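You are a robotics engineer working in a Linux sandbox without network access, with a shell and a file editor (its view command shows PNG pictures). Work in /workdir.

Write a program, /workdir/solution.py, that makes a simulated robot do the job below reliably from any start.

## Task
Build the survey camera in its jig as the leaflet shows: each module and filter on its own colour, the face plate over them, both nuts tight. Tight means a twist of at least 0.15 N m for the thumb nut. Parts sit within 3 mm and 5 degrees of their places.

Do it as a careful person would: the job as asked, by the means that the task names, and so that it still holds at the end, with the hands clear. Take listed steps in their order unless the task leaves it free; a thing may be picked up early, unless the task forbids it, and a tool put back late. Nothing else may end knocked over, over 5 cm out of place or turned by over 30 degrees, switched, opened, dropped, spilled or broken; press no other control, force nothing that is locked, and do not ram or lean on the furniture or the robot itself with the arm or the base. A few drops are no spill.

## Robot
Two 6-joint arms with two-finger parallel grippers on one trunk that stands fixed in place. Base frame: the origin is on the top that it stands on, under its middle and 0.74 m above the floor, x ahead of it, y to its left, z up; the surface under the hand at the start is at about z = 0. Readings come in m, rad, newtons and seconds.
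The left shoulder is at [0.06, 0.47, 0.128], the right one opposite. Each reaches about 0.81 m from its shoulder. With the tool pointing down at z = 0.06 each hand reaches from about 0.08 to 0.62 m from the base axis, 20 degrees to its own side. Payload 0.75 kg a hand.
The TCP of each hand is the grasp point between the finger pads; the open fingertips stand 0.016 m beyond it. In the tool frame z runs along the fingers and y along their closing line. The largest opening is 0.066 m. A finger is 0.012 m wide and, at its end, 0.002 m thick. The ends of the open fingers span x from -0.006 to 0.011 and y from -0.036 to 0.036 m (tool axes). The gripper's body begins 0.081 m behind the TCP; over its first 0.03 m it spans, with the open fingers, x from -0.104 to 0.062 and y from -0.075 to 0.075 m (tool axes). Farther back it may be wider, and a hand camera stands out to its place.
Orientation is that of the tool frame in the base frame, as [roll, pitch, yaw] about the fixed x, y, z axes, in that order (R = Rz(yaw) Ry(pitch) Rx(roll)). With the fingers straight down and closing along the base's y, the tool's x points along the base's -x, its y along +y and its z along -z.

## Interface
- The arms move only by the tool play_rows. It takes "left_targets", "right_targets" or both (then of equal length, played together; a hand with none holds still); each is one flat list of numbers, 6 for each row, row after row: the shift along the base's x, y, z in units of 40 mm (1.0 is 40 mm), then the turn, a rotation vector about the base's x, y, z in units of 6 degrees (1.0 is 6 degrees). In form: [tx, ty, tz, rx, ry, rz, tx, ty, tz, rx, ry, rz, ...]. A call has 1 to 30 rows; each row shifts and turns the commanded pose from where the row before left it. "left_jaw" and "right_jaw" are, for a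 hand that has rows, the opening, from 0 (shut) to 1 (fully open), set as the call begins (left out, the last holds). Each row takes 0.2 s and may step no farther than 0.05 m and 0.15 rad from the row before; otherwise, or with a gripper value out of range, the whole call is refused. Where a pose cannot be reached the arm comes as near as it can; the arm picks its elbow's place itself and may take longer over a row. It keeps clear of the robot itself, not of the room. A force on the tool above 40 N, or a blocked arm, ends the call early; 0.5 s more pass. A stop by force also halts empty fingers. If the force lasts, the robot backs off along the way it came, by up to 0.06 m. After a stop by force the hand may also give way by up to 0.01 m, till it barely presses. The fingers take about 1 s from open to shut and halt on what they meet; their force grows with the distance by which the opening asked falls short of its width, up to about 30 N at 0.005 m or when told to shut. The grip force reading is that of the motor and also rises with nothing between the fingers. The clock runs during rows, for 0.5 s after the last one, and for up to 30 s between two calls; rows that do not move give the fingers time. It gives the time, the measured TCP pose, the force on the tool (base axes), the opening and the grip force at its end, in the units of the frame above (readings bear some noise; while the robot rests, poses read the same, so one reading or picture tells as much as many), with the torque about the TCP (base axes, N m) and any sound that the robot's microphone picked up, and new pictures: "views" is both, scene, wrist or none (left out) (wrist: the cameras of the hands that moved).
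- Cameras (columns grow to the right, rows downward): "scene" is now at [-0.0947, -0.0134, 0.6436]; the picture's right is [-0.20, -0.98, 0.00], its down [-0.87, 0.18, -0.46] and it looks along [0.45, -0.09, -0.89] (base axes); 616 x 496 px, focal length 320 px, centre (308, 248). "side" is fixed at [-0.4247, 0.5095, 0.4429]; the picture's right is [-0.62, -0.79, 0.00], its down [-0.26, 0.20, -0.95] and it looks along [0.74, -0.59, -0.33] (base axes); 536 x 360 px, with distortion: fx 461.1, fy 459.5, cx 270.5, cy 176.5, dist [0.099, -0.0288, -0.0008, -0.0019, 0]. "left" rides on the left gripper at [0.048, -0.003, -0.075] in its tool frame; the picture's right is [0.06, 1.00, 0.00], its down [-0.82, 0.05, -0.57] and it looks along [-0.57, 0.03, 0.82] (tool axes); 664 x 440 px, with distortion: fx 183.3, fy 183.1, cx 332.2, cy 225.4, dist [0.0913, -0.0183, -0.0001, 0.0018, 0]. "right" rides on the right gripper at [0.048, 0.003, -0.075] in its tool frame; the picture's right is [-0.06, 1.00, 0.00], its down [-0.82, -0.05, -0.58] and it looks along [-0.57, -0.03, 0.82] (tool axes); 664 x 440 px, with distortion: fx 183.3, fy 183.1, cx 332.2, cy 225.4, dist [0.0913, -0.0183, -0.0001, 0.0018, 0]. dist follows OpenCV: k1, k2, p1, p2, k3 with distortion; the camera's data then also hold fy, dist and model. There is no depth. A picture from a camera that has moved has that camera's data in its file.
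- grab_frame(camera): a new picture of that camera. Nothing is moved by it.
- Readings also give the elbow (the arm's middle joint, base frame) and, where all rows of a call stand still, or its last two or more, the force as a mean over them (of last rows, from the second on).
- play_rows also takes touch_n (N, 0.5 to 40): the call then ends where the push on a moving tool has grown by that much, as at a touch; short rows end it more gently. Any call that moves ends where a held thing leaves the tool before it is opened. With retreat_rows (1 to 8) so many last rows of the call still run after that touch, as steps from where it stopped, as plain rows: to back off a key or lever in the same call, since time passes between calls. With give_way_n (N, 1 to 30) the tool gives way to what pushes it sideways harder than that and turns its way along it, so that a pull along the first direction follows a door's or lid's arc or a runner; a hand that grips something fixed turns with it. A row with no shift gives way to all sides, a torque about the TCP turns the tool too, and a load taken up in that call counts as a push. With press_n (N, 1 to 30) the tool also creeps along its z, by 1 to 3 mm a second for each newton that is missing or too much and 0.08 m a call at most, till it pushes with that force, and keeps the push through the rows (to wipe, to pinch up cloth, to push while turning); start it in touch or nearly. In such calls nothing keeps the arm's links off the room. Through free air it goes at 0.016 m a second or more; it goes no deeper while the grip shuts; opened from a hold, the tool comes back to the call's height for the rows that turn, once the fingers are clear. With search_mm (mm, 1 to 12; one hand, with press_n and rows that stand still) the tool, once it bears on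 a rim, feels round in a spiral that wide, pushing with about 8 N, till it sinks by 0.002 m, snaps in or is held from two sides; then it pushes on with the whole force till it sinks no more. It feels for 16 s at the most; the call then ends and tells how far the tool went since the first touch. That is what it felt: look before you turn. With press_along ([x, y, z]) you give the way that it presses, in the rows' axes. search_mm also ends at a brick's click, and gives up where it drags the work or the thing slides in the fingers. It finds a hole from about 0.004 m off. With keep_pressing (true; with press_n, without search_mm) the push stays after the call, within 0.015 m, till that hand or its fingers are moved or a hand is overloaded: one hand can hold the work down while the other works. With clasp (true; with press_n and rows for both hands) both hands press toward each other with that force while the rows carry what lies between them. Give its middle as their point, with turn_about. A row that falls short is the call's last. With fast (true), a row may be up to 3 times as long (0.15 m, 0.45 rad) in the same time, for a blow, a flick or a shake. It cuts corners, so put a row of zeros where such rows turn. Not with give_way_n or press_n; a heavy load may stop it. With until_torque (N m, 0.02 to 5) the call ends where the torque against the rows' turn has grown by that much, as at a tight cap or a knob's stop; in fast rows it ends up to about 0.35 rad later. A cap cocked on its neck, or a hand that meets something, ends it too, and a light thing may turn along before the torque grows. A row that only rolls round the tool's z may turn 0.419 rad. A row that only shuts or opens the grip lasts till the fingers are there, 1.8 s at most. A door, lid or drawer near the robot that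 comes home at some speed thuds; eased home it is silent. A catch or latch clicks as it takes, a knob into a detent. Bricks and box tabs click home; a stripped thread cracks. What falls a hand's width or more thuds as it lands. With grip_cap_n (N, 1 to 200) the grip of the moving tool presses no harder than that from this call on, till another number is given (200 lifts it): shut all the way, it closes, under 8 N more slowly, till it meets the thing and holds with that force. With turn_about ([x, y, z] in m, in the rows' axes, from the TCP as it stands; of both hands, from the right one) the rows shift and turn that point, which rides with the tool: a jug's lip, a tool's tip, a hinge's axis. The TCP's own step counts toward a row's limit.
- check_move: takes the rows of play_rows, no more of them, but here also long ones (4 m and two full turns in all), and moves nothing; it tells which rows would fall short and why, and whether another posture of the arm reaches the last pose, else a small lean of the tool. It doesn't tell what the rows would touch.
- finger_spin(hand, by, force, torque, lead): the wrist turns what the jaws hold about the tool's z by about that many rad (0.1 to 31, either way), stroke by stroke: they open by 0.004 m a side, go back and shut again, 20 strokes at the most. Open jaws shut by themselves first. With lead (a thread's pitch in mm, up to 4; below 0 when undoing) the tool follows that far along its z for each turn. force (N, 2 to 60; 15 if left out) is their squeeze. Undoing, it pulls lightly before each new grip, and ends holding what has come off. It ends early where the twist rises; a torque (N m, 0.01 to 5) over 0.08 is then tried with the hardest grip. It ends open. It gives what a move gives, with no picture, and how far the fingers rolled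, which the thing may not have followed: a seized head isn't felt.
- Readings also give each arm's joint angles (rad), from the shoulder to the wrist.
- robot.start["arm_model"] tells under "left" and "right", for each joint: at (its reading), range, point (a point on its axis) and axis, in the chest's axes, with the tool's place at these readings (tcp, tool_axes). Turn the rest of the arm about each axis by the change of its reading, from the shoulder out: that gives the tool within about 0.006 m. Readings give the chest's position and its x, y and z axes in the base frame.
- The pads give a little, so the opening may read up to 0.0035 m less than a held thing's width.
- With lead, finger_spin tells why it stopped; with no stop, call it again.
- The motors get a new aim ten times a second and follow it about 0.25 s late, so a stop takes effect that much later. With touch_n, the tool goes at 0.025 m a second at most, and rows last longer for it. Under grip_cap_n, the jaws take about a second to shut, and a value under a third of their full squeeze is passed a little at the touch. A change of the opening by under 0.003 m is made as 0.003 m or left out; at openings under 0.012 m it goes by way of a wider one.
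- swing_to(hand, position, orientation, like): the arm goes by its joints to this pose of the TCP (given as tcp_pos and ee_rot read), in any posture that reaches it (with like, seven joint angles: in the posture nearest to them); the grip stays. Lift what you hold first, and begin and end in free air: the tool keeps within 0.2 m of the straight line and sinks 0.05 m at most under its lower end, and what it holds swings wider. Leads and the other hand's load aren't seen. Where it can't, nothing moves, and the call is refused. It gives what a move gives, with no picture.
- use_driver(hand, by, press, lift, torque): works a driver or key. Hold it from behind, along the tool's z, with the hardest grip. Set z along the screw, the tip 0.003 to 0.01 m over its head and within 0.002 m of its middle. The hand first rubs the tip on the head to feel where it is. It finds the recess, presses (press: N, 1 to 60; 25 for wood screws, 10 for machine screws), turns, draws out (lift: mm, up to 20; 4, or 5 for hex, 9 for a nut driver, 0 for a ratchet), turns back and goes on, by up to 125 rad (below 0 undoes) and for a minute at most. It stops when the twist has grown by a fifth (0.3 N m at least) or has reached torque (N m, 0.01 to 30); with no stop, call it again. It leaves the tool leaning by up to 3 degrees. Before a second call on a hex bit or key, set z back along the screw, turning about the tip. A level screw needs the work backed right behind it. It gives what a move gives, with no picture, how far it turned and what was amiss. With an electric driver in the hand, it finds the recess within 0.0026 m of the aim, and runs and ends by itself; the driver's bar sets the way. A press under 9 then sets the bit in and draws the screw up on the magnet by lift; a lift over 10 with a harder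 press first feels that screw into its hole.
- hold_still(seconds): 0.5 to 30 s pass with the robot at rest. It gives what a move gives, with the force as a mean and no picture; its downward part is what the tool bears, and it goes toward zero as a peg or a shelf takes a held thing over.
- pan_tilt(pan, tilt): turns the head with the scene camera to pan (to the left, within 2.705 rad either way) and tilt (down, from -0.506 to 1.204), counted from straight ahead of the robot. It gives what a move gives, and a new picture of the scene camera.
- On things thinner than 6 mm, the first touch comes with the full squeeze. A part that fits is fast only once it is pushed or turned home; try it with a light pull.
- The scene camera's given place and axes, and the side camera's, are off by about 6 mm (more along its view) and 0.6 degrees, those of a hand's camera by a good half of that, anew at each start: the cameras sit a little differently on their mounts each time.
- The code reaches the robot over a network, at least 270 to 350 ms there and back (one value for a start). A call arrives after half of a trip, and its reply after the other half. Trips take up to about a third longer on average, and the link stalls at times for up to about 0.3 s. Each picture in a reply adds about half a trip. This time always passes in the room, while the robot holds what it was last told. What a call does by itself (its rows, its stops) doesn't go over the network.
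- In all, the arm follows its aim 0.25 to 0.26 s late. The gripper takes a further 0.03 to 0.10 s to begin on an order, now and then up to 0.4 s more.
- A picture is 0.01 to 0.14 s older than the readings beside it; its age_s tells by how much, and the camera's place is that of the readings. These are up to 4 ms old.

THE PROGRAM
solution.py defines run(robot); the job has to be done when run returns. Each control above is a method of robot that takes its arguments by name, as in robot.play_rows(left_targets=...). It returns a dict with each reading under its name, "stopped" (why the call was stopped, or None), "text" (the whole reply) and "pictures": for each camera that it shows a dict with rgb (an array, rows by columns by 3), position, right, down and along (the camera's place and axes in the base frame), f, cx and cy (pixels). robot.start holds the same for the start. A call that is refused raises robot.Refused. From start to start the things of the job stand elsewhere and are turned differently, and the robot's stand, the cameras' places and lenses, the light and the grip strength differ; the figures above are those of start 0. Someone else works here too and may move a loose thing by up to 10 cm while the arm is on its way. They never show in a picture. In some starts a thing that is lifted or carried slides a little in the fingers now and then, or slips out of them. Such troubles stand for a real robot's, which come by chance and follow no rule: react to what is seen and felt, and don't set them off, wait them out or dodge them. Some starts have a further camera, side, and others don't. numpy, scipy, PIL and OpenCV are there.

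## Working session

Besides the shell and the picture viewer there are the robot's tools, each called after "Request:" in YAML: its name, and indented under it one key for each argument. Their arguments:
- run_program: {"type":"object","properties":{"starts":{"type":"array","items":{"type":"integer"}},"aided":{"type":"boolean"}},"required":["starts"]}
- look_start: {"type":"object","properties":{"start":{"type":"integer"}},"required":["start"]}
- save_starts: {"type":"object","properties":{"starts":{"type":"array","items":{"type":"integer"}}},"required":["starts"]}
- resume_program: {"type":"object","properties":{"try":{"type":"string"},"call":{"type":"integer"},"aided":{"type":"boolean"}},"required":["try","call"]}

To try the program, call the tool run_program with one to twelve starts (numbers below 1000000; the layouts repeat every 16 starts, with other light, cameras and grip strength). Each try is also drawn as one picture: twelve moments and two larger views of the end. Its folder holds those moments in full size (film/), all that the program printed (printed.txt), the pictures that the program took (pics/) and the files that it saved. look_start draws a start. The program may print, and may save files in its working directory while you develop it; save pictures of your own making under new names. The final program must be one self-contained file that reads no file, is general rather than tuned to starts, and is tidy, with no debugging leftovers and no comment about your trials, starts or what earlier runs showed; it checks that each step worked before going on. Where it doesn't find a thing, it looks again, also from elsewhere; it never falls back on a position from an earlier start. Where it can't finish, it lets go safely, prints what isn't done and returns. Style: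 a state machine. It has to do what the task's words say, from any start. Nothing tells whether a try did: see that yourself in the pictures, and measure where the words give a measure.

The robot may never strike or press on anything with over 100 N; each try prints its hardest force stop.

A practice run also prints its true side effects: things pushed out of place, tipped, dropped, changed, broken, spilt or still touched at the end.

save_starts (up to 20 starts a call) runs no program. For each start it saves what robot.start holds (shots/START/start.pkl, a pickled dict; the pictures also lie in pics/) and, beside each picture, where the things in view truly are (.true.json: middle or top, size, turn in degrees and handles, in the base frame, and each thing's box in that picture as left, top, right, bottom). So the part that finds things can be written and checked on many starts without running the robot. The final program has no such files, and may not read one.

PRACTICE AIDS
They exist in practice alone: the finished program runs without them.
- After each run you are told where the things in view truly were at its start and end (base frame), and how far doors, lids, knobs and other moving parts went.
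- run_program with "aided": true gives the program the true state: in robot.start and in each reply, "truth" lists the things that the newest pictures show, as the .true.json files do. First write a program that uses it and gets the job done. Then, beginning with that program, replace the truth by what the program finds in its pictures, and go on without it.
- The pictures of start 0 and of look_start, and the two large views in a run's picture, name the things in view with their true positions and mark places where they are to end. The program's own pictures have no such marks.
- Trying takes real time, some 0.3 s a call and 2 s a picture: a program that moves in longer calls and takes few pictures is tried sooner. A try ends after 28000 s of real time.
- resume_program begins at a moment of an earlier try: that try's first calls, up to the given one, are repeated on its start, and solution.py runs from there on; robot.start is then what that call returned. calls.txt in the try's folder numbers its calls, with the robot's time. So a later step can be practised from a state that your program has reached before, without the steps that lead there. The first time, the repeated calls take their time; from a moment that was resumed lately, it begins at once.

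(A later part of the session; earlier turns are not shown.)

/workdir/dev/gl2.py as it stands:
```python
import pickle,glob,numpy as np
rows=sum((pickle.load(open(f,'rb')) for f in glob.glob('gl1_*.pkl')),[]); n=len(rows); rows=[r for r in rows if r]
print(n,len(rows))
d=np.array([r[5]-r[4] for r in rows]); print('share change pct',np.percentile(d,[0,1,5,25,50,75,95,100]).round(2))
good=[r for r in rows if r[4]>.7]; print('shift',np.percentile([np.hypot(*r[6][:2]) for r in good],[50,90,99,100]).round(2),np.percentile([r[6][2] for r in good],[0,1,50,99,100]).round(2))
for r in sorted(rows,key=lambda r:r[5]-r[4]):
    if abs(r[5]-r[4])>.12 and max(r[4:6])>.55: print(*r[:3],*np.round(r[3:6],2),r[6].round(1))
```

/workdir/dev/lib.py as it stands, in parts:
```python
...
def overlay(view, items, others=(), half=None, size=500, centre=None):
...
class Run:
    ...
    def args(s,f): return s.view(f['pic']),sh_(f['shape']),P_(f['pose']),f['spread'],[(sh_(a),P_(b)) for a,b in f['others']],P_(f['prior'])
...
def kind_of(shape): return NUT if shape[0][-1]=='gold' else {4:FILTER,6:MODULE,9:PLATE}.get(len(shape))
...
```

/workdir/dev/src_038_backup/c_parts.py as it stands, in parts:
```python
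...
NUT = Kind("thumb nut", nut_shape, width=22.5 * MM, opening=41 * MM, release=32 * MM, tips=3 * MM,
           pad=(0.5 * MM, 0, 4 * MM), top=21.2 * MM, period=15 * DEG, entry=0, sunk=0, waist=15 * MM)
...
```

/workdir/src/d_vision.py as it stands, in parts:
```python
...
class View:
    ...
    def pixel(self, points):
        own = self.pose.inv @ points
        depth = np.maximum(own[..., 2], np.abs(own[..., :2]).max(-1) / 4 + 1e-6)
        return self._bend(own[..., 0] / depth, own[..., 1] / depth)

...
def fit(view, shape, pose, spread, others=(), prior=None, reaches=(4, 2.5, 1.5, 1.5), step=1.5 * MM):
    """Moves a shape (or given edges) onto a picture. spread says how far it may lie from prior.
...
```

```bash
cd /workdir && cat src/f_arm.py
```

```text
# ----------------------------------------------------------------------------- the arms

JOINTS = [0, 1, 3, 4, 5, 6]          # the readings list a seventh, fixed joint
DOWN = np.diag([-1.0, 1.0, -1.0])
OPENING = 66 * MM
TIP = np.array([3.6, 0, 16]) * MM    # middle of the fingertips' end in the tool frame
PLAY = np.array([2, 18, 4, 1.5, 2.2, 2]) * 1e-3      # half of each joint's friction band, rad
WOUND = 2.85                         # a stroke of the wrist goes from this roll to its opposite
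ENCODER = 0.5e-3                     # noise of a joint reading, rad
# Expected size of an arm's errors: joint zeros, sag per metre of lever, its stand, its camera's mount.
ERROR_SIZES = np.r_[[0.04] * 6, [0.025] * 6, [0.012, 0.012, 0.004, 0.005, 0.005, 0.01], [0.004] * 3, [0.007] * 3]


class Halted(Exception):
    """A move could not be made, or ended early."""


def twist_map(lever):
    """Carries a twist about one point over to a point that lies lever away from it."""
    matrix = np.eye(6)
    matrix[:3, 3:] = np.cross(np.eye(3), lever).T
    return matrix


def finger_edges(view, opening):
    """The outline of the two fingertips, in the tool frame, as the hand's camera sees it."""
    points, normals = [], []
    for side in (-1, 1):
        front = np.array([8.65 * MM, side * opening / 2, TIP[2]])
        back = np.array([-1.45 * MM, side * opening / 2, TIP[2]])
        outer, inner = np.array([0.19, side * 0.485, -1]), np.array([-0.354, side * 0.099, -1])
        lines = ((0.8 * front + 0.2 * back, 0.2 * front + 0.8 * back, -side),
                 (front + side * MM * Y + outer * 3 * MM, front + side * MM * Y + outer * 22 * MM, side),
                 (back + inner * 2 * MM, back + inner * 25 * MM, -side))
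        for a, b, sign in lines:
            along = unit(view.pixel(b) - view.pixel(a))
            points.append(np.linspace(a, b, 14))
            normals.append(np.tile(sign * np.array([along[1], -along[0]]), (14, 1)))
    count = 14 * len(points)
    return Edges(np.vstack(points), np.vstack(normals), np.full(count, "black"), np.full(count, ""))


class Chain:
    """The joints of one arm, and its errors as far as they are known."""

    def __init__(self, start, side):
        model = start["arm_model"][side]
        chest = Pose(start["chest position"], square_up(np.array(start["chest axes"]).T))
        self.rest = np.array(model["at"])[JOINTS]
        self.limits = np.array(model["range"])[JOINTS]
        self.points = chest @ np.array(model["point"])[JOINTS]
        self.axes = unit(np.array(model["axis"])[JOINTS] @ chest.R.T)
        self.tool = chest @ Pose(model["tcp"], square_up(np.array(model["tool_axes"]).T))
        self.shoulder = self.points[1]
        self.errors = np.zeros(len(ERROR_SIZES))

    def nominal(self, q):
        """Tool pose and Jacobian as the robot itself reckons them."""
        link, points, axes = Pose(), [], []
        for point, axis, angle in zip(self.points, self.axes, q - self.rest):
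            points.append(link @ point)
            axes.append(link.R @ axis)
            R = turn(axis * angle)
            link = link @ Pose(point - R @ point, R)
        tool = link @ self.tool
        return tool, np.vstack([np.cross(axes, tool.p - np.array(points)).T, np.array(axes).T])

    def actual(self, q):
        """Tool pose and Jacobian with the errors taken in."""
        lever = -self.nominal(q)[1][2]
        tool, jacobian = self.nominal(q + self.errors[:6] + self.errors[6:12] * lever)
        stand = Pose(self.shoulder).nudged(self.errors[12:18]) @ Pose(-self.shoulder)
        return stand @ tool, jacobian

    @staticmethod
    def solve(forward, target, q):
        """Joint angles that bring forward to target, or None."""
        q = np.array(q, float)
        for _ in range(30):
            tool, jacobian = forward(q)
            miss = tool.twist_to(target)
            if np.abs(miss).max() < 2e-5:
                return q
            change = np.linalg.solve(jacobian.T @ jacobian + 1e-6 * np.eye(6), jacobian.T @ miss)
            q += change * min(1.0, 0.5 / np.abs(change).max())
        return None

    def reach(self, target):
        """Joint angles, elbow up and well inside their ranges, for a true tool pose; or None."""
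        wrist = target.p - 0.2 * target.R[:, 2] - self.shoulder
        share = np.linalg.norm(wrist) / 0.606
        if not 0.27 < share < 0.99:
            return None
        heading = np.arctan2(wrist[1], wrist[0])
        bend = 2 * np.arccos(share)
        rise = np.arctan2(wrist[2], np.hypot(*wrist[:2]))
        q = np.array([heading * np.sign(self.axes[0, 2]), 1.37 - rise - bend / 2, bend + 0.2, 0, 1.3, 0])
        guess, jacobian = self.actual(q)
        q[5] = wrap(guess.yaw - target.yaw) * -np.sign(jacobian[5, 5])
        q = self.solve(self.actual, target, q)
        if q is None:
            return None
        q[5] = wrap(q[5])
        return q if self.allows(q, 0.12) else None

    def allows(self, q, margin):
        inside = np.all(q > self.limits[:, 0] + margin) and np.all(q < self.limits[:, 1] - margin)
        return inside and q[2] > 0.36 + margin and q[4] > 0.18 + margin and abs(q[3]) < 1.42 - margin

    def glide(self, q, target):
        """Joint path along a straight line to target, rolling the way that the wrist allows; or None."""
        end = self.reach(target)
        if end is None:
            return None
        start, jacobian = self.actual(q)
        spin = np.sign(jacobian[5, [0, 5]]) @ (end - q)[[0, 5]]
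        rest = turn_of(turn(-Z * spin) @ target.R @ start.R.T)
        spin += rest[2]
        rest = turn_of(turn(-Z * spin) @ target.R @ start.R.T)
        count = int(max(np.linalg.norm(target.p - start.p) / 0.03, (abs(spin) + np.linalg.norm(rest)) / 0.115)) + 1
        path = []
        for share in np.arange(1, count + 1) / count:
            pose = Pose(start.p + (target.p - start.p) * share, turn(Z * spin * share) @ turn(rest * share) @ start.R)
            last, q = q, self.solve(self.actual, pose, q)
            if q is None or not self.allows(q, 0.02) or np.abs(q - last).max() > 0.5:
                return None
            path.append(q)
        return path


class Friction:
    """How far each joint trails its command: a steady sag, plus or minus the play of its friction."""

    def __init__(self):
        self.state = np.c_[np.zeros(6), PLAY]
        self.spread = np.array([np.diag([8e-3, 0.3 * play]) ** 2 for play in PLAY])

    def lag(self, way):
        return self.state[:, 0] + way * self.state[:, 1]

    def learn(self, way, went, lag):
        self.spread[:, 0, 0] += min(6e-3, 0.3e-3 + 0.02 * np.linalg.norm(went[:5])) ** 2
        self.spread[:, 1, 1] += (0.03 * PLAY) ** 2
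        surprise = lag - self.lag(way)
        for j in np.flatnonzero((way * went > 1.5e-3) | (way * surprise > 0)):
            slope = np.array([1, way[j]])
            noise = min(5e-3, 1e-3 + 0.015 * abs(went[j]))
            gain = self.spread[j] @ slope / (slope @ self.spread[j] @ slope + noise ** 2)
            self.state[j] += gain * surprise[j]
            self.spread[j] -= np.outer(gain, slope @ self.spread[j])
        self.state = np.c_[np.clip(self.state[:, 0], -0.06, 0.06), np.clip(self.state[:, 1], 0.2 * PLAY, 2.5 * PLAY)]


class Arm:
    """One arm: its readings, its camera, and moves that allow for the friction of its joints."""

    def __init__(self, robot, side):
        self.robot, self.side = robot, side
        self.chain = Chain(robot.start, side)
        self.read(robot.start)
        self.aim = self.q.copy()                 # the joints' command
        self.friction = Friction()
        self.sense = np.sign(self.chain.nominal(self.q)[1][5, 5])      # the wrists mirror each other
        given = View(robot.start["pictures"].get(side) or robot.grab_frame(camera=side)["pictures"][side])
        self.given_mount = self.chain.nominal(self.q)[0].inv @ given.pose
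        self.sightings = []                      # (joints, camera pose, information) from the housing
        self.finger_fit = None

    # readings and calibration

    def read(self, reply):
        self.reply = reply
        q = np.array(reply[self.side + "_joint angles"])[JOINTS]
        told = Pose(reply[self.side + "_tcp_pos"], Rotation.from_euler("xyz", reply[self.side + "_ee_rot"]).as_matrix())
        tool, jacobian = self.chain.nominal(q)
        weight = np.array([3.0] * 3 + [1.0] * 3)
        scaled = jacobian * weight[:, None]
        self.q = q + np.linalg.solve(scaled.T @ scaled + 0.3 * np.eye(6), scaled.T @ (weight * tool.twist_to(told)))
        self.width = reply[self.side + "_grip_width"]
        self.twist = reply[self.side + "_torque"][2]

    @property
    def tool(self):
        return self.chain.actual(self.q)[0]

    @property
    def stroke(self):
        """How far the wrist can still turn clockwise."""
        return WOUND + self.sense * self.aim[5]

    @property
    def mount(self):
        return self.given_mount.nudged(self.chain.errors[18:])

    @property
    def fingers(self):
        return finger_shape(self.width), self.tool

    def look(self):
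        self.play([self.aim], views="wrist")
        return View(self.reply["pictures"][self.side], self.tool @ self.mount)

    def sight_fingers(self, pictures):
        """Finds where the camera sits on the hand from pictures of the open fingers."""
        view = View(self.reply["pictures"][self.side], self.mount)
        view.rgb = np.median(pictures, 0).astype(np.float32)
        edges = finger_edges(view, self.width)
        start = slide_search(view, edges, Pose(), 10 * MM, stride=MM)[0]
        found = fit(view, edges, start, [0.005] * 3 + [0.01] * 3, prior=Pose(), reaches=(6, 4, 3, 2, 1.5))
        if found.share > 0.6:
            carry = np.linalg.inv(twist_map(view.pose.p - found.pose.p))
            self.finger_fit = (found.pose.inv @ view.pose, carry.T @ found.information @ carry)
        return found.share > 0.6

    def sight_housing(self, view, found, housing):
        """Takes a fit of the housing as a measurement of the camera's pose."""
        camera = housing @ found.pose.inv @ view.pose
        carry = np.linalg.inv(twist_map(view.pose.p - found.pose.p))
        self.sightings.append((self.q.copy(), camera, carry.T @ found.information @ carry))
        self.calibrate()

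    def calibrate(self):
        chain = self.chain
        for _ in range(3):
            normal = np.diag(ERROR_SIZES ** -2.0)
            pull = -normal @ chain.errors
            for q, seen, information in self.sightings:
                tool, jacobian = chain.actual(q)
                camera = tool @ self.mount
                joints = twist_map(camera.p - tool.p) @ jacobian
                slopes = np.hstack([joints, joints * -jacobian[2], twist_map(camera.p - chain.shoulder),
                                    np.kron(np.eye(2), tool.R)])
                scatter = joints @ joints.T * (1.5 * ENCODER) ** 2 + np.diag([0.1 * MM] * 3 + [1e-3] * 3) ** 2
                weight = information @ np.linalg.inv(np.eye(6) + scatter @ information)
                normal += slopes.T @ weight @ slopes
                pull += slopes.T @ weight @ camera.twist_to(seen)
            if self.finger_fit:
                seen, information = self.finger_fit
                normal[18:, 18:] += information
                pull[18:] += information @ self.mount.twist_to(seen)
            chain.errors = chain.errors + np.linalg.solve(normal, pull)

    # moves

    def play(self, aims, jaw=None, **options):
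        """Runs the joints' command through a list of aims, one row each."""
        poses = [self.chain.nominal(q)[0] for q in [self.aim, *aims]]
        scale = np.array([0.04] * 3 + [6 * DEG] * 3)
        rows = [a.twist_to(b) / scale for a, b in zip(poses, poses[1:])]
        if jaw is not None:
            options[self.side + "_jaw"] = float(np.clip(jaw / OPENING, 0, 1))
        for first in range(0, len(rows), 30):
            options[self.side + "_targets"] = np.ravel(rows[first:first + 30]).tolist()
            self.read(self.robot.play_rows(**options))
            if self.reply["stopped"]:
                self.aim = self.q + self.friction.lag(0)
                raise Halted(self.reply["stopped"])
            self.aim = np.array(aims[first:first + 30][-1])

    def grip(self, jaw):
        self.play([self.aim] * 2, jaw)

    def roll(self, angle, step, **options):
        """Turns the last joint alone, counter-clockwise as seen from above."""
        count = max(1, int(np.ceil(abs(angle) / step - 1e-6)))
        self.play([self.aim + np.eye(6)[5] * self.sense * angle * (k + 1) / count for k in range(count)], **options)

    def unwind(self, step=0.4):
        self.roll(2 * WOUND - self.stroke, step)

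    def wind(self, angle, step):
        """Turns what the fingers hold clockwise; True if the twist rose and ended the turn."""
        try:
            self.roll(-angle, step, until_torque=0.1)
        except Halted as stop:
            if "torque" not in str(stop):
                raise
            return True
        return False

    def anchor(self):
        """Makes the robot's command and the aim kept here agree again."""
        pose = self.chain.nominal(self.aim)[0]
        self.read(self.robot.swing_to(hand=self.side, position=pose.p.tolist(), like=np.insert(self.q, 2, 0).tolist(),
                                      orientation=Rotation.from_matrix(pose.R).as_euler("xyz").tolist()))

    def follow(self, path, jaw=None, learn=True):
        """Leads the joints along a path of wanted readings, each pulled through its friction band."""
        before, aims, last = self.q.copy(), [], self.aim
        way = np.zeros(6)
        for a, b in zip([before, *path], path):
            way = np.where(np.abs(b - a) > 0.4e-3, np.sign(b - a), way)
            goal = b + self.friction.lag(way)
            step = self.chain.nominal(last)[0].twist_to(self.chain.nominal(goal)[0])
            count = int(np.ceil(max(np.linalg.norm(step[:3]) / 0.035, np.linalg.norm(step[3:]) / 0.13, 1e-6)))
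            aims += [last + (goal - last) * (k + 1) / count for k in range(count)]
            last = goal
        self.play(aims + [last] * 3 + [path[-1] + self.friction.lag(0)], jaw)
        if np.abs(self.q - path[-1]).max() > 0.07:
            self.aim = self.q + self.friction.lag(0)
            raise Halted("the arm fell short")
        if learn:
            self.friction.learn(way, self.q - before, last - self.q)

    def line(self, target, jaw=None, gently=False):
        """A straight move of the tool to a true pose; a gentle one is slow and may end in touch."""
        start, path, q = self.tool, [], self.q
        twist = start.twist_to(target)
        count = int(np.ceil(max(np.linalg.norm(twist[:3]) / (0.003 if gently else 0.02), np.linalg.norm(twist[3:]) / 0.12, 1e-6)))
        for k in range(count):
            q = Chain.solve(self.chain.actual, start.nudged(twist * (k + 1) / count), q)
            if q is None:
                raise Halted("out of reach")
            path.append(q)
        self.follow(path, jaw, learn=not gently)

    def press(self, depth):
        """Lowers the tool by the shoulder alone, which pushes straight down on what it meets."""
        step = -np.eye(6)[1] * depth / self.chain.actual(self.q)[1][2, 1]
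        self.follow([self.q + step * share for share in np.linspace(0, 1, int(depth / (3 * MM)) + 2)[1:]], learn=False)

    def settle(self, target, tolerance, point=TIP, tries=4):
        """Corrects the tool until a point that rides with it is at its place."""
        for _ in range(tries):
            tool = self.tool
            miss = target @ point - tool @ point
            if max(np.hypot(*miss[:2]), abs(miss[2]) / 2, np.linalg.norm(tool.twist_to(target)[3:]) * 0.04) < tolerance:
                return
            self.line(target)
```

```bash
cd /workdir && cat src/g_bench.py; cat dev/trace.py
```

```text
# ----------------------------------------------------------------------------- what is where, and how to get at it

TRAVEL = 0.108                       # height of the TCP on its way
TILTS = np.array([0, 12, -12, 24, -24, 34]) * DEG
MOST_TILT = 50 * DEG
Stance = namedtuple("Stance", "cost tool")
Plan = namedtuple("Plan", "cost arm tool")


def stance(x, y, z, yaw=0.0, tilt=0.0):
    """A tool pose with the fingers down, tilted away from the camera's side."""
    return Pose((x, y, z), turn(Z * yaw) @ turn(-Y * tilt) @ DOWN)


def upright(tool):
    return stance(*tool.p, tool.yaw - np.pi)


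def raised(tool):
    return Pose((*tool.p[:2], TRAVEL), tool.R)


def twins(kind, pose):
    """All poses in which a part looks the same."""
    return [pose @ Pose.flat(0, 0, 0, yaw) for yaw in np.arange(0, 2 * np.pi - 0.01, kind.period)]


def grasps(kind, tilt):
    """Tool poses in the frame of an upright part, apart from its symmetry."""
    for yaw in (0, np.pi / 2) if kind is PLATE else (0,):
        R = stance(0, 0, 0, yaw, tilt).R
        lowest = min((R @ (TIP + X * side * 5 * MM - kind.pad))[2] for side in (-1, 1))
        yield Pose(Z * (kind.tips - lowest) - R @ kind.pad, R)


def landings(shape, held):
    """Tool poses over a spot at which a held part just touches it: upright, or leaning to spare the tool's tilt."""
    tool = held.inv
    tilt = np.arccos(np.clip(-tool.R[2, 2], -1, 1))
    for kept in np.arange(min(tilt, MOST_TILT), min(tilt, 15 * DEG) - 1e-6, -7 * DEG):
        lean = Pose(R=turn(unit(np.cross(Z, tool.R[:, 2])) * (tilt - kept)))
        yield (lean @ tool).moved(-Z * (lean @ wire(shape, Z, 3 * MM)[0])[:, 2].min())


def odd_grasps(kind, pose):
    """Tool poses, each with its cost, for a part that lies any way up; those from its top's side are cheaper."""
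    axis = pose.R[:, 2]
    lines = [turn(axis * yaw) @ pose.R[:, 1] for yaw in np.arange(4) * 90 * DEG]
    if kind.period < 30 * DEG:
        level = unit(np.cross(Z, axis + 1e-6 * X))
        lines = [turn(axis * yaw) @ level for yaw in np.arange(12) * 30 * DEG]
    for line, tilt, lift, outward in itertools.product(lines, np.arange(-48, 49, 8) * DEG, np.arange(0, 10, 3) * MM, (0, 0.7)):
        fingers = turn(line * tilt) @ unit(line * line[2] - Z)
        R = np.c_[np.cross(line, fingers), line, fingers]
        left_over = max(0, np.arccos(np.clip(-fingers @ axis, -1, 1)) - MOST_TILT + 5 * DEG)
        if abs(line[2]) < 0.7 and left_over < 115 * DEG:
            cost = left_over / (6 * DEG) + abs(tilt) / (16 * DEG) + lift / (3 * MM) + 6 * abs(line[2]) + 10 * outward
            height = kind.waist + outward * (kind.top - kind.waist)
            yield Stance(cost, Pose(pose @ (Z * height) + Z * lift - R @ PAD, R))


class Part:
    """A part of the camera. Its pose is None while it is lost, and rough until a hand's camera has seen it."""

    def __init__(self, kind, paint):
        self.kind, self.paint, self.shape = kind, paint, kind.shape(paint)
        self.pose, self.rough = None, True
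        self.place = None                        # pose in the housing's frame, once it is built in
        self.put_off = False                     # it waits for the others of its kind, which may be in the way

    def __str__(self):
        return f"{self.paint} {self.kind.name}"


class Bench:
    """The things on the table, and the ways in which the arms can work among them."""

    def __init__(self, arms):
        self.arms = arms
        self.parts = [Part(kind, colour) for kind in (MODULE, FILTER) for colour in COLOURS]
        self.parts += [Part(PLATE, "black"), Part(NUT, "gold"), Part(NUT, "gold")]
        self.home = self.housing = self.frames = self.leaflet = self.bare = None
        self.shunned = []                        # tool poses at which something did not work

    # the state of the table

    def loose(self, kind=None):
        return [part for part in self.parts if part.place is None and kind in (None, part.kind)]

    def built(self, kind=None):
        return [part for part in self.parts if part.place is not None and kind in (None, part.kind)]

    def work(self, but=None):
        """The housing and what is built into it, as (shape, pose)."""
        inside = [(part.shape, self.housing @ part.place) for part in self.built() if part is not but]
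        return [(housing_shape(self.frames), self.housing), *inside]

    def fixtures(self):
        tall = [(MAST, Pose())] + [(ARM_BASE, Pose.flat(*arm.chain.shoulder[:2])) for arm in self.arms]
        return tall + ([(LEAFLET, self.leaflet @ Pose(R=turn(Y * LEAFLET_LEAN)))] if self.leaflet else [])

    def around(self, point, but=None, radius=0.2):
        """The low things near a point."""
        things = [(part.shape, part.pose) for part in self.loose() if part.pose and part is not but]
        things += [(JIG, self.home), *self.work(but)]
        return [(shape, pose) for shape, pose in things if np.linalg.norm((pose.p - point)[:2]) < radius]

    def seat(self, part, near=-Y):
        """Where a part belongs, in the housing's frame; for a nut, the tip of the nearest free stud."""
        if part.kind is MODULE:
            return Pose.flat(*PITCH * np.array(CORNERS[self.frames.index(part.paint)]), SEAT)
        if part.kind is FILTER:
            return Pose(self.module_under(part).place.p + Z * BODY)
        if part.kind is PLATE:
            return Pose.flat(0, 0, POST_TOP, np.pi / 2)
        studs = [Pose.flat(0, side * STUD, STUD_TOP) for side in (-1, 1)]
        free = [stud for stud in studs if all(stud.p[1] * nut.place.p[1] < 0 for nut in self.built(NUT))]
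        return min(free, key=lambda stud: np.linalg.norm((self.housing @ stud).p - near))

    def module_under(self, part):
        return next(module for module in self.built(MODULE) if module.paint == part.paint)

    def take_stock(self, survey):
        """Notes the things that a survey shows; parts that are still where they were keep their poses."""
        if self.home is None:
            self.home, self.frames = survey.housing() or (None, None)
            self.housing = self.home
            if self.home is None:
                return
        self.leaflet = self.leaflet or survey.leaflet()
        known = [(JIG + [block("", 0.106, 0.106, 0, RIM + 3 * MM)], self.home), *self.work()]
        spots = np.dstack([GROUND, np.zeros(GROUND.shape[:2])])
        allowed = within_work(GROUND) & ~footprint(JIG, (self.home.inv @ spots)[..., :2])
        if self.leaflet:
            sheet = [block("", 0.3, LEAFLET_WIDTH + 0.02, 0, 2 * MM, 0.15)]
            known.append((sheet, self.leaflet))
            allowed &= ~footprint(sheet, (self.leaflet.inv @ spots)[..., :2])
        if self.bare is None:
            self.bare = allowed & (survey.from_above(survey.strange, 0, 1) < 0.6)
        for plate in self.loose(PLATE):
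            self.match([plate], [survey.plate(allowed)])
            known += [(plate.shape, plate.pose)] if plate.pose else []
        patches = {paint: survey.patches(paint, known) for paint in (*COLOURS, "gold")}
        patches["gold"] = [patch for patch in patches["gold"]
                           if all(np.linalg.norm(patch.place - red.place) > 20 * MM for red in patches["red"])]
        for paint, found in patches.items():
            parts = [part for part in self.loose() if part.paint == paint]
            self.match(parts, [Pose(patch.place) for patch in sorted(found[:len(parts)], key=lambda patch: patch.dark)])

    @staticmethod
    def match(parts, poses):
        poses, strays = [pose for pose in poses if pose], []
        for part in parts:
            near = [pose for pose in poses if part.pose and np.linalg.norm((pose.p - part.pose.p)[:2]) < 30 * MM]
            if near:
                poses.remove(min(near, key=lambda pose: np.linalg.norm(pose.p - part.pose.p)))
            else:
                strays.append(part)
        for part, pose in zip(sorted(strays, key=lambda part: part.pose is not None), poses):
            part.pose, part.rough = pose, True

    def free_spots(self, kind, near, but):
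        """Flat poses on bare table with room for a part and the fingers, the nearest first."""
        size = 0.095 if kind is PLATE else 0.04
        room = ndimage.distance_transform_edt(self.bare) * CELL
        spots = np.array([(*spot, 0.01) for spot in GROUND[::5, ::5][room[::5, ::5] > size]]).reshape(-1, 3)
        tried = []
        for spot in spots[np.argsort(np.linalg.norm(spots[:, :2] - near[:2], axis=1))]:
            if all(np.linalg.norm(spot - other) > 0.04 for other in tried):
                if clearance(spot[None], self.around(spot, but) + self.fixtures()) > size:
                    tried.append(spot)
                    yield Pose.flat(*spot[:2])

    # planning

    def rate(self, arm, tool, opening, low):
        """The cost of coming down to a tool pose; infinite where it is out of reach or has no room."""
        postures = [arm.chain.reach(tool)]
        postures.append(None if postures[0] is None else arm.chain.reach(raised(tool)))
        if postures[1] is None:
            return np.inf
        fingers, body = hand_points(opening)
        tall = min(clearance(pose @ np.vstack([fingers, body]), self.fixtures()) for pose in (tool, raised(tool)))
        room = min(tall - 6 * MM, clearance(tool @ fingers, low), clearance(tool @ body, [*low, (TABLE, Pose())]) - 6 * MM)
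        if room < 2 * MM:
            return np.inf
        cramped = max(0, 1 - room / (16 * MM)) * 4
        stretched = sum(max(0, 0.95 - q[2]) + max(0, 0.7 - q[4]) + max(0, abs(q[3]) - 0.5) for q in postures) * 2
        wound = max(0, abs(postures[0][5]) - 2.5) * 2
        shunned = sum(np.linalg.norm(tool.p - other.p) < 0.04 and abs(wrap(tool.yaw - other.yaw)) < 40 * DEG for other in self.shunned)
        return cramped + stretched + wound + 0.1 * abs(postures[0][5] - arm.q[5]) + 2 * shunned

    def best_stance(self, arm, part, pose, grasp, in_work=False):
        """The best way for an arm to hold a part at a pose, be it on the table or in the work."""
        low = [] if in_work else self.around(pose.p, part)
        best = Stance(np.inf, None)
        spans = {other: np.linalg.norm(pose.p - other.chain.shoulder) for other in self.arms}
        if in_work and part.kind is NUT and spans[arm] > min(spans.values()) + 0.03:
            return best                          # a stretched arm is too unsteady to start a thread
        for twin in twins(part.kind, pose)[::1 + (part.kind.period < 30 * DEG)]:
            tool = twin @ grasp
            cost = self.rate(arm, tool, part.kind.opening, low)
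            if in_work:
                cost += 0.3 * unit((tool.p - self.housing.p)[:2]) @ tool.R[:2, 0]
            if cost < best.cost:
                best = Stance(cost, tool)
        return best

    def cheapest(self, part, pose, goals, in_work, current):
        """The best arm and grasp that take a part from a pose to one of some goals."""
        best = Plan(np.inf, None, None)
        for tilt in TILTS[:1] if part.kind is NUT and in_work else TILTS:
            for arm in sorted(self.arms, key=lambda arm: arm is not current):
                for grasp in grasps(part.kind, tilt):
                    cost = abs(tilt) / (12 * DEG) + 0.5 * (tilt < 0) + 0.7 * (arm is not current)
                    if cost < best.cost:
                        pick = self.best_stance(arm, part, pose, grasp)
                        cost += pick.cost
                    if cost < best.cost:
                        cost += min((self.best_stance(arm, part, goal, grasp, in_work).cost for goal in goals), default=np.inf)
                    if cost < best.cost:
                        best = Plan(cost, arm, pick.tool)
        return best

    def way_stations(self, part, near, count):
        """Free spots on the table from which a part can go straight to its seat."""
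        seat = [self.housing @ self.seat(part)]
        spots = itertools.islice(self.free_spots(part.kind, near, part), 30)
        return itertools.islice((spot for spot in spots if self.cheapest(part, spot, seat, True, None).cost < 4), count)

    def plan(self, part, current):
        """How to pick a part up: for its seat, or else for a spot from which the other arm takes it on."""
        direct = self.cheapest(part, part.pose, [self.housing @ self.seat(part)], True, current)
        if direct.cost < 6:
            return direct
        relay = self.cheapest(part, part.pose, list(self.way_stations(part, self.housing.p * (0.6, 0, 0), 4)), False, current)
        return relay if relay.cost + 4 < direct.cost else direct

    def rescue(self, part, opening):
        """How to pick up a part that has fallen over, or on top of something."""
        low, best = self.around(part.pose.p, part) + [(TABLE, Pose((0, 0, -MM)))], Plan(np.inf, None, None)
        for grasp in sorted(odd_grasps(part.kind, part.pose), key=lambda grasp: grasp.cost):
            for arm in self.arms:
                if grasp.cost < best.cost:
                    cost = grasp.cost + self.rate(arm, grasp.tool, opening, low)
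                    best = Plan(cost, arm, grasp.tool) if cost < best.cost else best
        return best

    def outlooks(self, arm, place):
        """Tool poses from which a hand's camera sees a place from three sides."""
        away = place - arm.chain.shoulder
        found = []
        for yaw in np.arctan2(away[1], away[0]) + np.array([115, 0, -115, 60, -60, 180]) * DEG:
            tools = (stance(*(place - turn(Z * yaw) @ X * back)[:2], max(TRAVEL, place[2] + 0.08), yaw) for back in (0.05, 0.09, 0.13))
            found += itertools.islice((tool for tool in tools if self.rate(arm, tool, OPENING, []) < np.inf), 1)
        return found[:3]

    def vantages(self, arm):
        """Tool poses from which a hand's camera sees the housing from several sides."""
        away = unit((self.home.p - arm.chain.shoulder) * (1, 1, 0))
        side = np.sign(arm.chain.shoulder[1])
        for swing, tilt in ((-95, 0), (-25, 0), (10, 22), (50, 0), (105, 0)):
            yaw = np.arctan2(away[1], away[0]) + side * swing * DEG
            ahead = turn(Z * yaw) @ X * (0.025 if tilt == 0 else -0.02)
            tools = (stance(*(self.home.p + ahead - away * back)[:2], TRAVEL, yaw, tilt * DEG) for back in np.arange(0, 0.2, 0.02))
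            yield from itertools.islice((tool for tool in tools if self.rate(arm, tool, OPENING, []) < 1.5), 1)

    def route(self, arm, target, load):
        """A joint path to a tool pose that keeps the hand and its load off the tall things; or None."""
        points = np.vstack([*hand_points(OPENING), load])
        start, fixtures = arm.tool, self.fixtures()
        wanted = min(25 * MM, *(clearance(pose @ points, fixtures) - 3 * MM for pose in (start, target)))
        side = np.sign(arm.chain.shoulder[1])
        hubs = [np.array([x, side * y, TRAVEL]) for x, y in ((0.26, 0.2), (0.26, 0.08), (0.3, 0.35), (0.18, 0.2))]
        hubs.sort(key=lambda hub: np.linalg.norm(hub - start.p) + np.linalg.norm(hub - target.p))
        choices = [[]] + [[Pose(hub, R) for R in turns] for turns in ([start.R, target.R], [start.R], [target.R]) for hub in hubs]
        best = (0, None)
        for stops in choices:
            path = [arm.q]
            for stop in [*stops, target]:
                leg = path and arm.chain.glide(path[-1], stop)
                path = leg and path + leg
            room = min(clearance(arm.chain.actual(q)[0] @ points, fixtures) for q in path) if path else -1
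            if room > best[0]:
                best = (room, path[1:])
            if path and room >= wanted:
                return path[1:]
        return best[1]


# ---- development tracing (not part of the final program)
import pickle, inspect as _inspect, time as _time, traceback as _tb
np.set_printoptions(precision=3, suppress=True, linewidth=200)
LOG = []; JOB = [None]; PIC = {}
def say(*a): print(*a, file=open('say.txt', 'a'))
def r1(x, k=1000): return np.round(np.asarray(x)*k, 1)
def _tr(reply, part):
    if not part or not reply.get('truth'): return ''
    name = part.kind.name if part.kind in (PLATE, NUT) else str(part)
    return [(r1(t['centre']).astype(int).tolist(), t.get('yaw'), t.get('tilt')) for t in reply['truth'] if t['name'] == name]
def _pp(p): return None if p is None else (p.p.copy(), p.R.copy())
def _sc(others): return [([tuple(s) for s in sh], _pp(p)) for sh, p in others]
_fit, _slide, _play, _look, _settle = fit, slide_search, Arm.play, Arm.look, Arm.settle
def _name(shape): return 'fingers' if isinstance(shape, Edges) else ({4: 'filter', 6: 'module', 9: 'plate', 13: 'housing'}[len(shape)] if shape[0].paint != 'gold' else 'nut')+':'+shape[0].paint[:3]
def fit(view, shape, pose, spread, others=(), prior=None, **k):
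    f = _fit(view, shape, pose, spread, others, prior, **k); who = _inspect.stack()[1].function
    say(f'     fit {who} {_name(shape)} {f.share:.2f} {f.count} d', r1(pose.twist_to(f.pose)), 'at', r1(f.pose.p), 'lean', round(f.pose.lean/DEG, 1))
    if not isinstance(shape, Edges): LOG.append(dict(tag='fit', who=who, pic=PIC.get('n'), shape=[tuple(s) for s in shape], pose=_pp(pose), spread=spread, others=_sc(others), prior=_pp(prior), k=k, found=_pp(f.pose), share=f.share, count=f.count))
    return f
def slide_search(view, shape, pose, radius, *a, **k):
    p, s = _slide(view, shape, pose, radius, *a, **k); say(f'     slide {_name(shape)} {s:.2f}', r1(pose.twist_to(p))[[0, 1, 2, 5]]); return p, s
def play(self, aims, jaw=None, **o):
    try: _play(self, aims, jaw, **o)
    finally:
        r = self.reply; h = self.side; who = [f.function for f in _inspect.stack()[1:4]]
        if r['stopped'] or 'grip' in who or 'roll' in who or [x for x in r['text'].split('\n') if x and not x.startswith(('left_', 'right_', 'left joints', 'right joints', 'chest', 'head', 'time'))]:
            say(f"   {who[0]} t={r['time']} w={r[h+'_grip_width']*1000:.1f} g={r[h+'_grip_force']} tz={r[h+'_torque'][2]} q5={self.q[5]:.3f} lag5={(self.aim-self.q)[5]*1000:.0f}", r['stopped'] or '',
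                [x for x in r['text'].split('\n') if not x.startswith(('left_', 'right_', 'left joints', 'right joints', 'chest', 'head', 'time', 'stopped')) and x] or '')
def look(self):
    v = _look(self); r = self.reply; j = JOB[0]; PIC['n'] = PIC.get('n', -1)+1
    LOG.append(dict(tag='look', n=PIC['n'], call=CALLS[0], side=self.side, tool=_pp(self.tool), cam=_pp(v.pose), q=self.q.copy(), aim=self.aim.copy(), width=self.width, time=r['time'], truth=r.get('truth'), state=PIC.get('state'), part=str(j.part), held=_pp(j.held),
                    picture={k: x for k, x in r['pictures'][self.side].items() if k != 'rgb'}))
    say(f"   look#{PIC['n']} c{CALLS[0]} t={r['time']} w={self.width*1000:.1f} tool", r1(self.tool.p), 'truth', _tr(r, j.part)); return v
Arm.play, Arm.look = play, look
_offset = Job.offset
def offset(self):
    o = _offset(self)
    if PIC.get('said') != PIC['n']: say('     offset', r1(o.p), 'lean', round(o.lean/DEG, 1), 'held', r1(self.held.p))
    PIC['said'] = PIC['n']; return o
Job.offset = offset
def _wrap(name):
    f = getattr(Job, name)
    def g(self):
        PIC['state'] = name
        say(f'{name.upper()} {self.part} {self.arm.side} c{CALLS[0]} t={self.arm.reply["time"]} cpu={_time.process_time():.0f}', self.trouble); self.trouble = self.trouble if name == 'give_up' else ''
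        LOG.append(dict(tag='state', name=name, call=CALLS[0], snap=_snap(self)))
        if name == 'calibrate': LOG.append(dict(tag='bare', bare=self.bench.bare))
        if name in ('choose', 'give_up'): pickle.dump(LOG, open('log.pkl', 'wb'))
        return f(self)
    g.__name__ = name; setattr(Job, name, g)
def _snap(j):
    b = j.bench
    return dict(arms=[dict(aim=a.aim.copy(), q=a.q.copy(), errors=a.chain.errors.copy(), fs=a.friction.state.copy(), fp=a.friction.spread.copy(), mount=_pp(a.given_mount)) for a in j.arms], arm=j.arms.index(j.arm), part=j.part and b.parts.index(j.part), held=_pp(j.held), goal=_pp(j.goal), turned=j.turned, pulls=list(j.pulls),
                home=_pp(b.home), housing=_pp(b.housing), frames=b.frames, leaflet=_pp(b.leaflet), parts=[(_pp(p.pose), p.rough, _pp(p.place)) for p in b.parts])
for _n, _f in list(vars(Job).items()):
    if _n in 'begin survey calibrate choose approach search grasp carry put_down seat inspect feel_stud start_thread regrip screw tighten recover finish give_up examine retrieve'.split(): _wrap(_n)
_wind = Arm.wind
def wind(self, angle, step):
    z = self.tool.p[2]; r = _wind(self, angle, step)
    if PIC['state'] == 'start_thread': say(f"     chunk {(self.tool.p[2] - z)*1000:.2f} {self.twist}")
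    return r
Arm.wind = wind
_hpose, _hloc, _rescue = Hunt.pose, Hunt.locate, Bench.rescue
def hpose(self, centre):
    p = _hpose(self, centre)
    say('     hunt', None if p is None else (r1(p @ (Z*self.points[:, 2].max()/2)), 'lean', round(p.lean/DEG), 'clear', r1(clearance(p @ self.points, self.supports)), np.round(self.merit(p))))
    LOG.append(dict(tag='hunt', pics=list(range(PIC['n']-len(self.surveys)+1, PIC['n']+1)), part=str(JOB[0].part), known=_sc(self.known), centre=centre, found=_pp(p))); return p
def hloc(self, near, radius):
    c, v = _hloc(self, near, radius); say('     locate', r1(near), r1(c), round(v, 2))
    LOG.append(dict(tag='locate', pics=list(range(PIC['n']-len(self.surveys)+1, PIC['n']+1)), part=str(JOB[0].part), known=_sc(self.known), near=near, centre=c)); return c, v
def rescue(self, part, opening):
    p = _rescue(self, part, opening); say('     rescue', round(p.cost, 1), p.arm and (p.arm.side, r1(p.tool.p), 'tilt', round(np.arccos(-p.tool.R[2, 2])/DEG), 'to axis', round(np.arccos(-p.tool.R[:, 2] @ part.pose.R[:, 2])/DEG))); return p
Hunt.pose, Hunt.locate, Bench.rescue = hpose, hloc, rescue
CALLS = [0]
class _Robot:
    def __init__(self, r): self.r = r; self.start = r.start; self.Refused = r.Refused
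    def __getattr__(self, n):
        def call(**k):
            out = getattr(self.r, n)(**k); CALLS[0] += 1
            if n == 'pan_tilt': LOG.append(dict(tag='scene', call=CALLS[0], truth=out.get('truth'), picture={k: x for k, x in out['pictures']['scene'].items() if k != 'rgb'}))
            return out
        return call
def run(robot):
    try:
        JOB[0] = Job(_Robot(robot)); LOG.append(dict(tag='start', start={k: v for k, v in robot.start.items() if k != 'pictures'})); JOB[0].run(JOB[0].begin)
    except Exception: say(_tb.format_exc()); raise
    finally:
        if JOB[0]: print('visits to trouble states:', dict(Counter(e['name'] for e in LOG if e['tag'] == 'state' and e['name'] in ('search', 'put_down', 'recover', 'retrieve'))))
        pickle.dump(LOG, open('log.pkl', 'wb'))
```

```bash
cd /workdir/dev && ls gl1_*.pkl && python gl2.py | cut -c1-150 | tail -90; cat lib.py
```

```text
gl1_031.pkl
gl1_037.pkl
2233 305
share change pct [-0.27 -0.14 -0.09  0.    0.    0.05  0.28  0.71]
shift [0.85 1.54 3.04 3.46] [-3.54 -2.78 -0.89  0.15  0.48]
038_start106 97 sight_loose 0.27 0.86 0.71 [-0.3 -1.  -0.6]
038_start110 98 sight_loose 0.3 0.86 0.72 [ 0.3  0.1 -0.6]
036_start91 23 sight_loose 0.57 0.83 0.7 [ 0.1  0.4 -0.8]
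041_start115 88 sight_held 0.02 1.0 0.88 [ 0.  0. -0.]
041_start113 79 sight_held 0.14 0.86 0.74 [-0.1 -0.3 -0.5]
031_start74 39 sight_loose 0.33 0.67 0.8 [-0.1 -0.4 -1.4]
031_start63 18 sight_loose 0.39 0.78 0.91 [-0.1  0.5 -0.5]
041_start115 96 sight_held 0.24 0.53 0.65 [-1.3 -1.3 -3.4]
041_start116 24 sight_held 0.07 0.82 0.95 [ 1.1 -2.8 -2.8]
041_start116 24 sight_held 0.09 0.82 0.95 [ 1.1 -2.8 -2.8]
041_start117 63 sight_held 0.17 0.55 0.69 [-0.1  0.8 -4.5]
044_start122 120 sight_loose 0.32 0.72 0.86 [-0.2 -0.1 -0.7]
032_start69 79 sight_held 0.08 0.8 0.95 [ 0.4 -0.6 -0.6]
041_start116 23 sight_held 0.05 0.8 0.95 [ 0.6 -1.4 -1.8]
038_start102 79 sight_held 0.05 0.85 1.0 [ 0.2 -0.5 -0.8]
032_start69 86 sight_loose 0.39 0.75 0.91 [ 0.1  0.1 -0.4]
031_start74 37 sight_loose 0.34 0.69 0.85 [-0.2 -0.3 -1.1]
044_start122 122 sight_loose 0.33 0.76 0.93 [-0.2 -0.2 -0.6]
038_start104 30 sight_loose 0.28 0.68 0.87 [-0.3  0.1 -0.3]
044_start122 22 sight_loose 0.24 0.74 0.92 [-0.6  0.  -0.3]
041_start115 96 sight_held 0.24 0.53 0.73 [ 0.   0.1 -2.6]
041_start115 62 sight_held 0.18 0.46 0.68 [-1.5 -1.1 -1.6]
043_start118 23 sight_held 0.07 0.78 1.0 [ 0.2 -0.2 -0.3]
041_start116 24 sight_held 0.07 0.74 0.97 [-0.  -0.2 -0.2]
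041_start118 21 sight_held 0.07 0.77 1.0 [ 0.1 -0.3 -0.4]
044_start122 124 sight_loose 0.33 0.67 0.95 [-0.3 -0.1 -0.5]
044_start122 136 sight_loose 0.33 0.64 0.91 [ 0.1 -0.2 -0.7]
037_start95 70 sight_loose 0.7 0.5 0.83 [-0.5 -0.1 -1.3]
044_start122 130 sight_loose 0.3 0.5 0.83 [-0.1 -0.3 -0.9]
044_start122 117 sight_loose 0.36 0.47 0.81 [-0.2 -0.1 -1.6]
044_start122 127 sight_loose 0.33 0.57 0.93 [ 0.  -0.1 -0.7]
043_start116 43 sight_nut 0.05 0.55 0.92 [-0.4 -0.3 -0.4]
044_start122 119 sight_loose 0.36 0.47 0.84 [-0.2 -0.2 -1.4]
038_start109 39 sight_loose 0.73 0.31 0.8 [ 0.2  0.3 -2.3]
044_start122 133 sight_loose 0.33 0.41 0.91 [ 0.1 -0.1 -0.7]
043_start116 38 sight_nut 0.06 0.44 0.95 [4.9 3.2 7.6]
044_start122 123 sight_loose 0.36 0.31 0.83 [-0.2 -0.2 -1.5]
041_start115 96 sight_held 0.21 0.02 0.6 [-2.9 -1.1 -6.6]
044_start122 121 sight_loose 0.36 0.22 0.83 [-0.2 -0.1 -1.3]
036_start93 40 sight_loose 0.74 0.15 0.82 [ 0.2  0.3 -1.3]
038_start109 82 sight_loose 0.68 0.27 0.98 [ 0.4  0.3 -1.1]
import glob, pickle, sys, os
for f in sorted(glob.glob('/workdir/src/[a-z]_*.py')): exec(compile(open(f).read(), f, 'exec'))
np.set_printoptions(precision=4, suppress=True, linewidth=200)
from mont import mont
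def load(run): return pickle.load(open(f'/workdir/runs/{run}/log.pkl','rb'))
def overlay(view, items, others=(), half=None, size=500, centre=None):
    px=[];ok=[]
    for shape,pose in items:
        e=visible_edges(view,shape,pose,others)
        if len(e.points)==0: continue
        s,f=find_edges(view,e,pose,1.5); p=view.pixel(pose@e.points); px.append(p); ok.append(f&(np.linalg.norm(s-p,axis=1)<.7))
    px=np.vstack(px) if px else np.array([[330,200.]]);ok=np.concatenate(ok) if ok else [False]
    c=(px.min(0)+px.max(0))/2 if centre is None else np.array(centre); half=half or (px.max(0)-px.min(0)).max()/2+10; s=size/(2*half)
    M=np.array([[s,0,size/2-s*c[0]],[0,s,size/2-s*c[1]]])
    im=cv2.warpAffine((255*(view.rgb[:,:,::-1]/255)**.75).astype(np.uint8),M,(size,size),flags=cv2.INTER_CUBIC)
    for p,o in zip(px,ok): cv2.circle(im,tuple(np.round(M@[*p,1]).astype(int).tolist()),1,(0,255,255) if o else (0,0,255),-1)
    return im
import json
def layout(n):
    out=[]
    srcs=[json.load(open(f))['things'] for f in glob.glob(f'/workdir/shots/{n%16}/pics/*.true.json')]
    for d in glob.glob(f'/workdir/runs/0[12][90]_start{32+n%16}'): srcs+=[r.get('truth') or [] for r in load(os.path.basename(d))]
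    for T in srcs:
        for t in T:
            if not any(o['name']==t['name'] and np.linalg.norm(np.array(o['centre'])-t['centre'])<.02 for o in out): out.append(t)
    return out
def P_(x): return None if x is None else Pose(*x)
def sh_(s): return [Solid(*x) for x in s]
class Run:
    def __init__(s,name):
        s.dir=glob.glob(f'/workdir/runs/{name}*')[0]; s.L=pickle.load(open(s.dir+'/log.pkl','rb'))
        s.looks=[e for e in s.L if e['tag']=='look']; s.fits=[e for e in s.L if e['tag']=='fit']
        s.files=sorted((f for f in glob.glob(s.dir+'/pics/*.png') if ('left' in f or 'right' in f) and not os.path.basename(f).startswith('000_')),key=lambda f:int(os.path.basename(f).split('_')[0]))
    def view(s,n):
        e=s.looks[n]; f=s.files[n]; assert e['side'] in f,(f,e['side'])
        return View(dict(e['picture'],rgb=cv2.imread(f)[:,:,::-1]),P_(e['cam']))
    def args(s,f): return s.view(f['pic']),sh_(f['shape']),P_(f['pose']),f['spread'],[(sh_(a),P_(b)) for a,b in f['others']],P_(f['prior'])
    def show(s,f,**k):
        v,shape,pose,spread,others,prior=s.args(f); return overlay(v,[(shape,P_(f['found']))],others,**k)
def kind_of(shape): return NUT if shape[0][-1]=='gold' else {4:FILTER,6:MODULE,9:PLATE}.get(len(shape))
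def fresh(shape):
    k=kind_of(shape); return k.shape(shape[0][-1]) if k else sh_(shape)
def job_from(R, call=None, name=None):
    st=[e for e in R.L if e['tag']=='state' and (e['call']==call if call else e['name']==name)]; s=st[-1 if call else 0]['snap']
    pic=dict(rgb=np.zeros((2,2,3)),f=1,cx=0,cy=0,right=X,down=Y,along=Z,position=(0,0,0))
    class Rb: Refused=KeyError; start=dict(R.L[0]["start"],pictures=dict(left=pic,right=pic))
    j=Job(Rb); b=j.bench
    for a,t in zip(j.arms,s['arms']): a.aim,a.q,a.chain.errors,a.given_mount=t['aim'],t['q'],t['errors'],P_(t['mount'])
    j.arm=j.arms[s['arm']]; j.part=None if s['part'] is None else b.parts[s['part']]; j.held,j.goal=P_(s['held']),P_(s['goal'])
    b.home,b.housing,b.frames,b.leaflet=P_(s['home']),P_(s['housing']),s['frames'],P_(s['leaflet'])
    b.bare=[e['bare'] for e in R.L if e['tag']=='bare'][-1]
    for p,(pose,rough,place) in zip(b.parts,s['parts']): p.pose,p.rough,p.place=P_(pose),rough,P_(place)
    return j
def hunt_of(R,e):
    S=[Survey(R.view(n),[(finger_shape(R.looks[n]['width']),P_(R.looks[n]['tool']))]) for n in e['pics']]
    kind=next(k for k in (MODULE,FILTER,PLATE,NUT) if k.name in e['part'])
    return Hunt(S,kind,e['part'].split()[0],[(sh_(a),P_(b)) for a,b in e['known']])
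def crop(v,c,r,size=200):
    p=v.pixel(np.array(c)); half=183*r/np.linalg.norm(v.pose.p-c); s=size/2/half
    M=np.array([[s,0,size/2-s*p[0]],[0,s,size/2-s*p[1]]])
    return cv2.warpAffine((255*(v.rgb[:,:,::-1]/255)**.75).astype(np.uint8),M,(size,size),flags=cv2.INTER_CUBIC)
```

```bash
cd /workdir/dev && cat > gl3.py <<'E'
import lib
from lib import *
G=lib.gilded; ims=[]
for name,pic,who in [('041_start116',24,'sight_held'),('043_start116',38,'sight_nut'),('041_start115',96,'sight_held'),('044_start122',121,'sight_loose'),('038_start109',39,'sight_loose'),('038_start106',97,'sight_loose')]:
    R=Run(name); f=[f for f in R.fits if f['pic']==pic and f['who']==who and kind_of(f['shape']) is NUT][0]
    v,shape,pose,spread,others,prior=R.args(f); c=v.pixel(pose@(Z*.021)); half=183*.022/np.linalg.norm(v.pose.p-pose@(Z*.021))
    for g in (lambda x:x,G):
        lib.gilded=g; a=fit(v,shape,pose,spread,others,prior,**f['k']); ims.append(overlay(v,[(shape,a.pose)],others,half=half,size=380,centre=c)); print(name,pic,round(a.share,2),a.count,(a.pose.p*1000).round(1))
    print([ (np.array(t['centre'])*1000).round(1) for t in R.looks[pic]['truth'] if t['name']=='thumb nut'])
cv2.imwrite('/workdir/view/gl.png',np.vstack([np.hstack(ims[i:i+4]) for i in (0,4,8)]))
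E
python gl3.py
```

```text
041_start116 24 0.74 29 [166.1  15.1  17.7]
041_start116 24 0.97 38 [166.1  14.9  17.5]
[array([285., 202.,  11.]), array([170.,  29.,  29.])]
043_start116 38 0.44 17 [278.5 -66.3  42.7]
043_start116 38 0.95 38 [283.4 -63.1  50.3]
[array([285., 202.,  11.]), array([287., -48.,  62.])]
041_start115 96 0.53 30 [ 289.7 -141.3   62.1]
041_start115 96 0.65 32 [ 288.4 -142.6   58.7]
[array([389., 296.,  11.]), array([ 292., -143.,   71.])]
044_start122 121 0.22 13 [ 24.  313.8   1.2]
044_start122 121 0.83 48 [ 23.8 313.7  -0.1]
[array([ 26., 314.,  11.]), array([287.,   2.,  60.])]
038_start109 39 0.31 15 [181.1 105.5   1.1]
038_start109 39 0.8 40 [181.3 105.8  -1.1]
[array([181., 103.,  11.]), array([139., 150.,  11.])]
038_start106 97 0.86 50 [ 27.1 316.6   0.5]
038_start106 97 0.71 41 [ 26.8 315.5  -0.1]
[array([ 26., 314.,  11.]), array([287.,   2.,  60.])]
```

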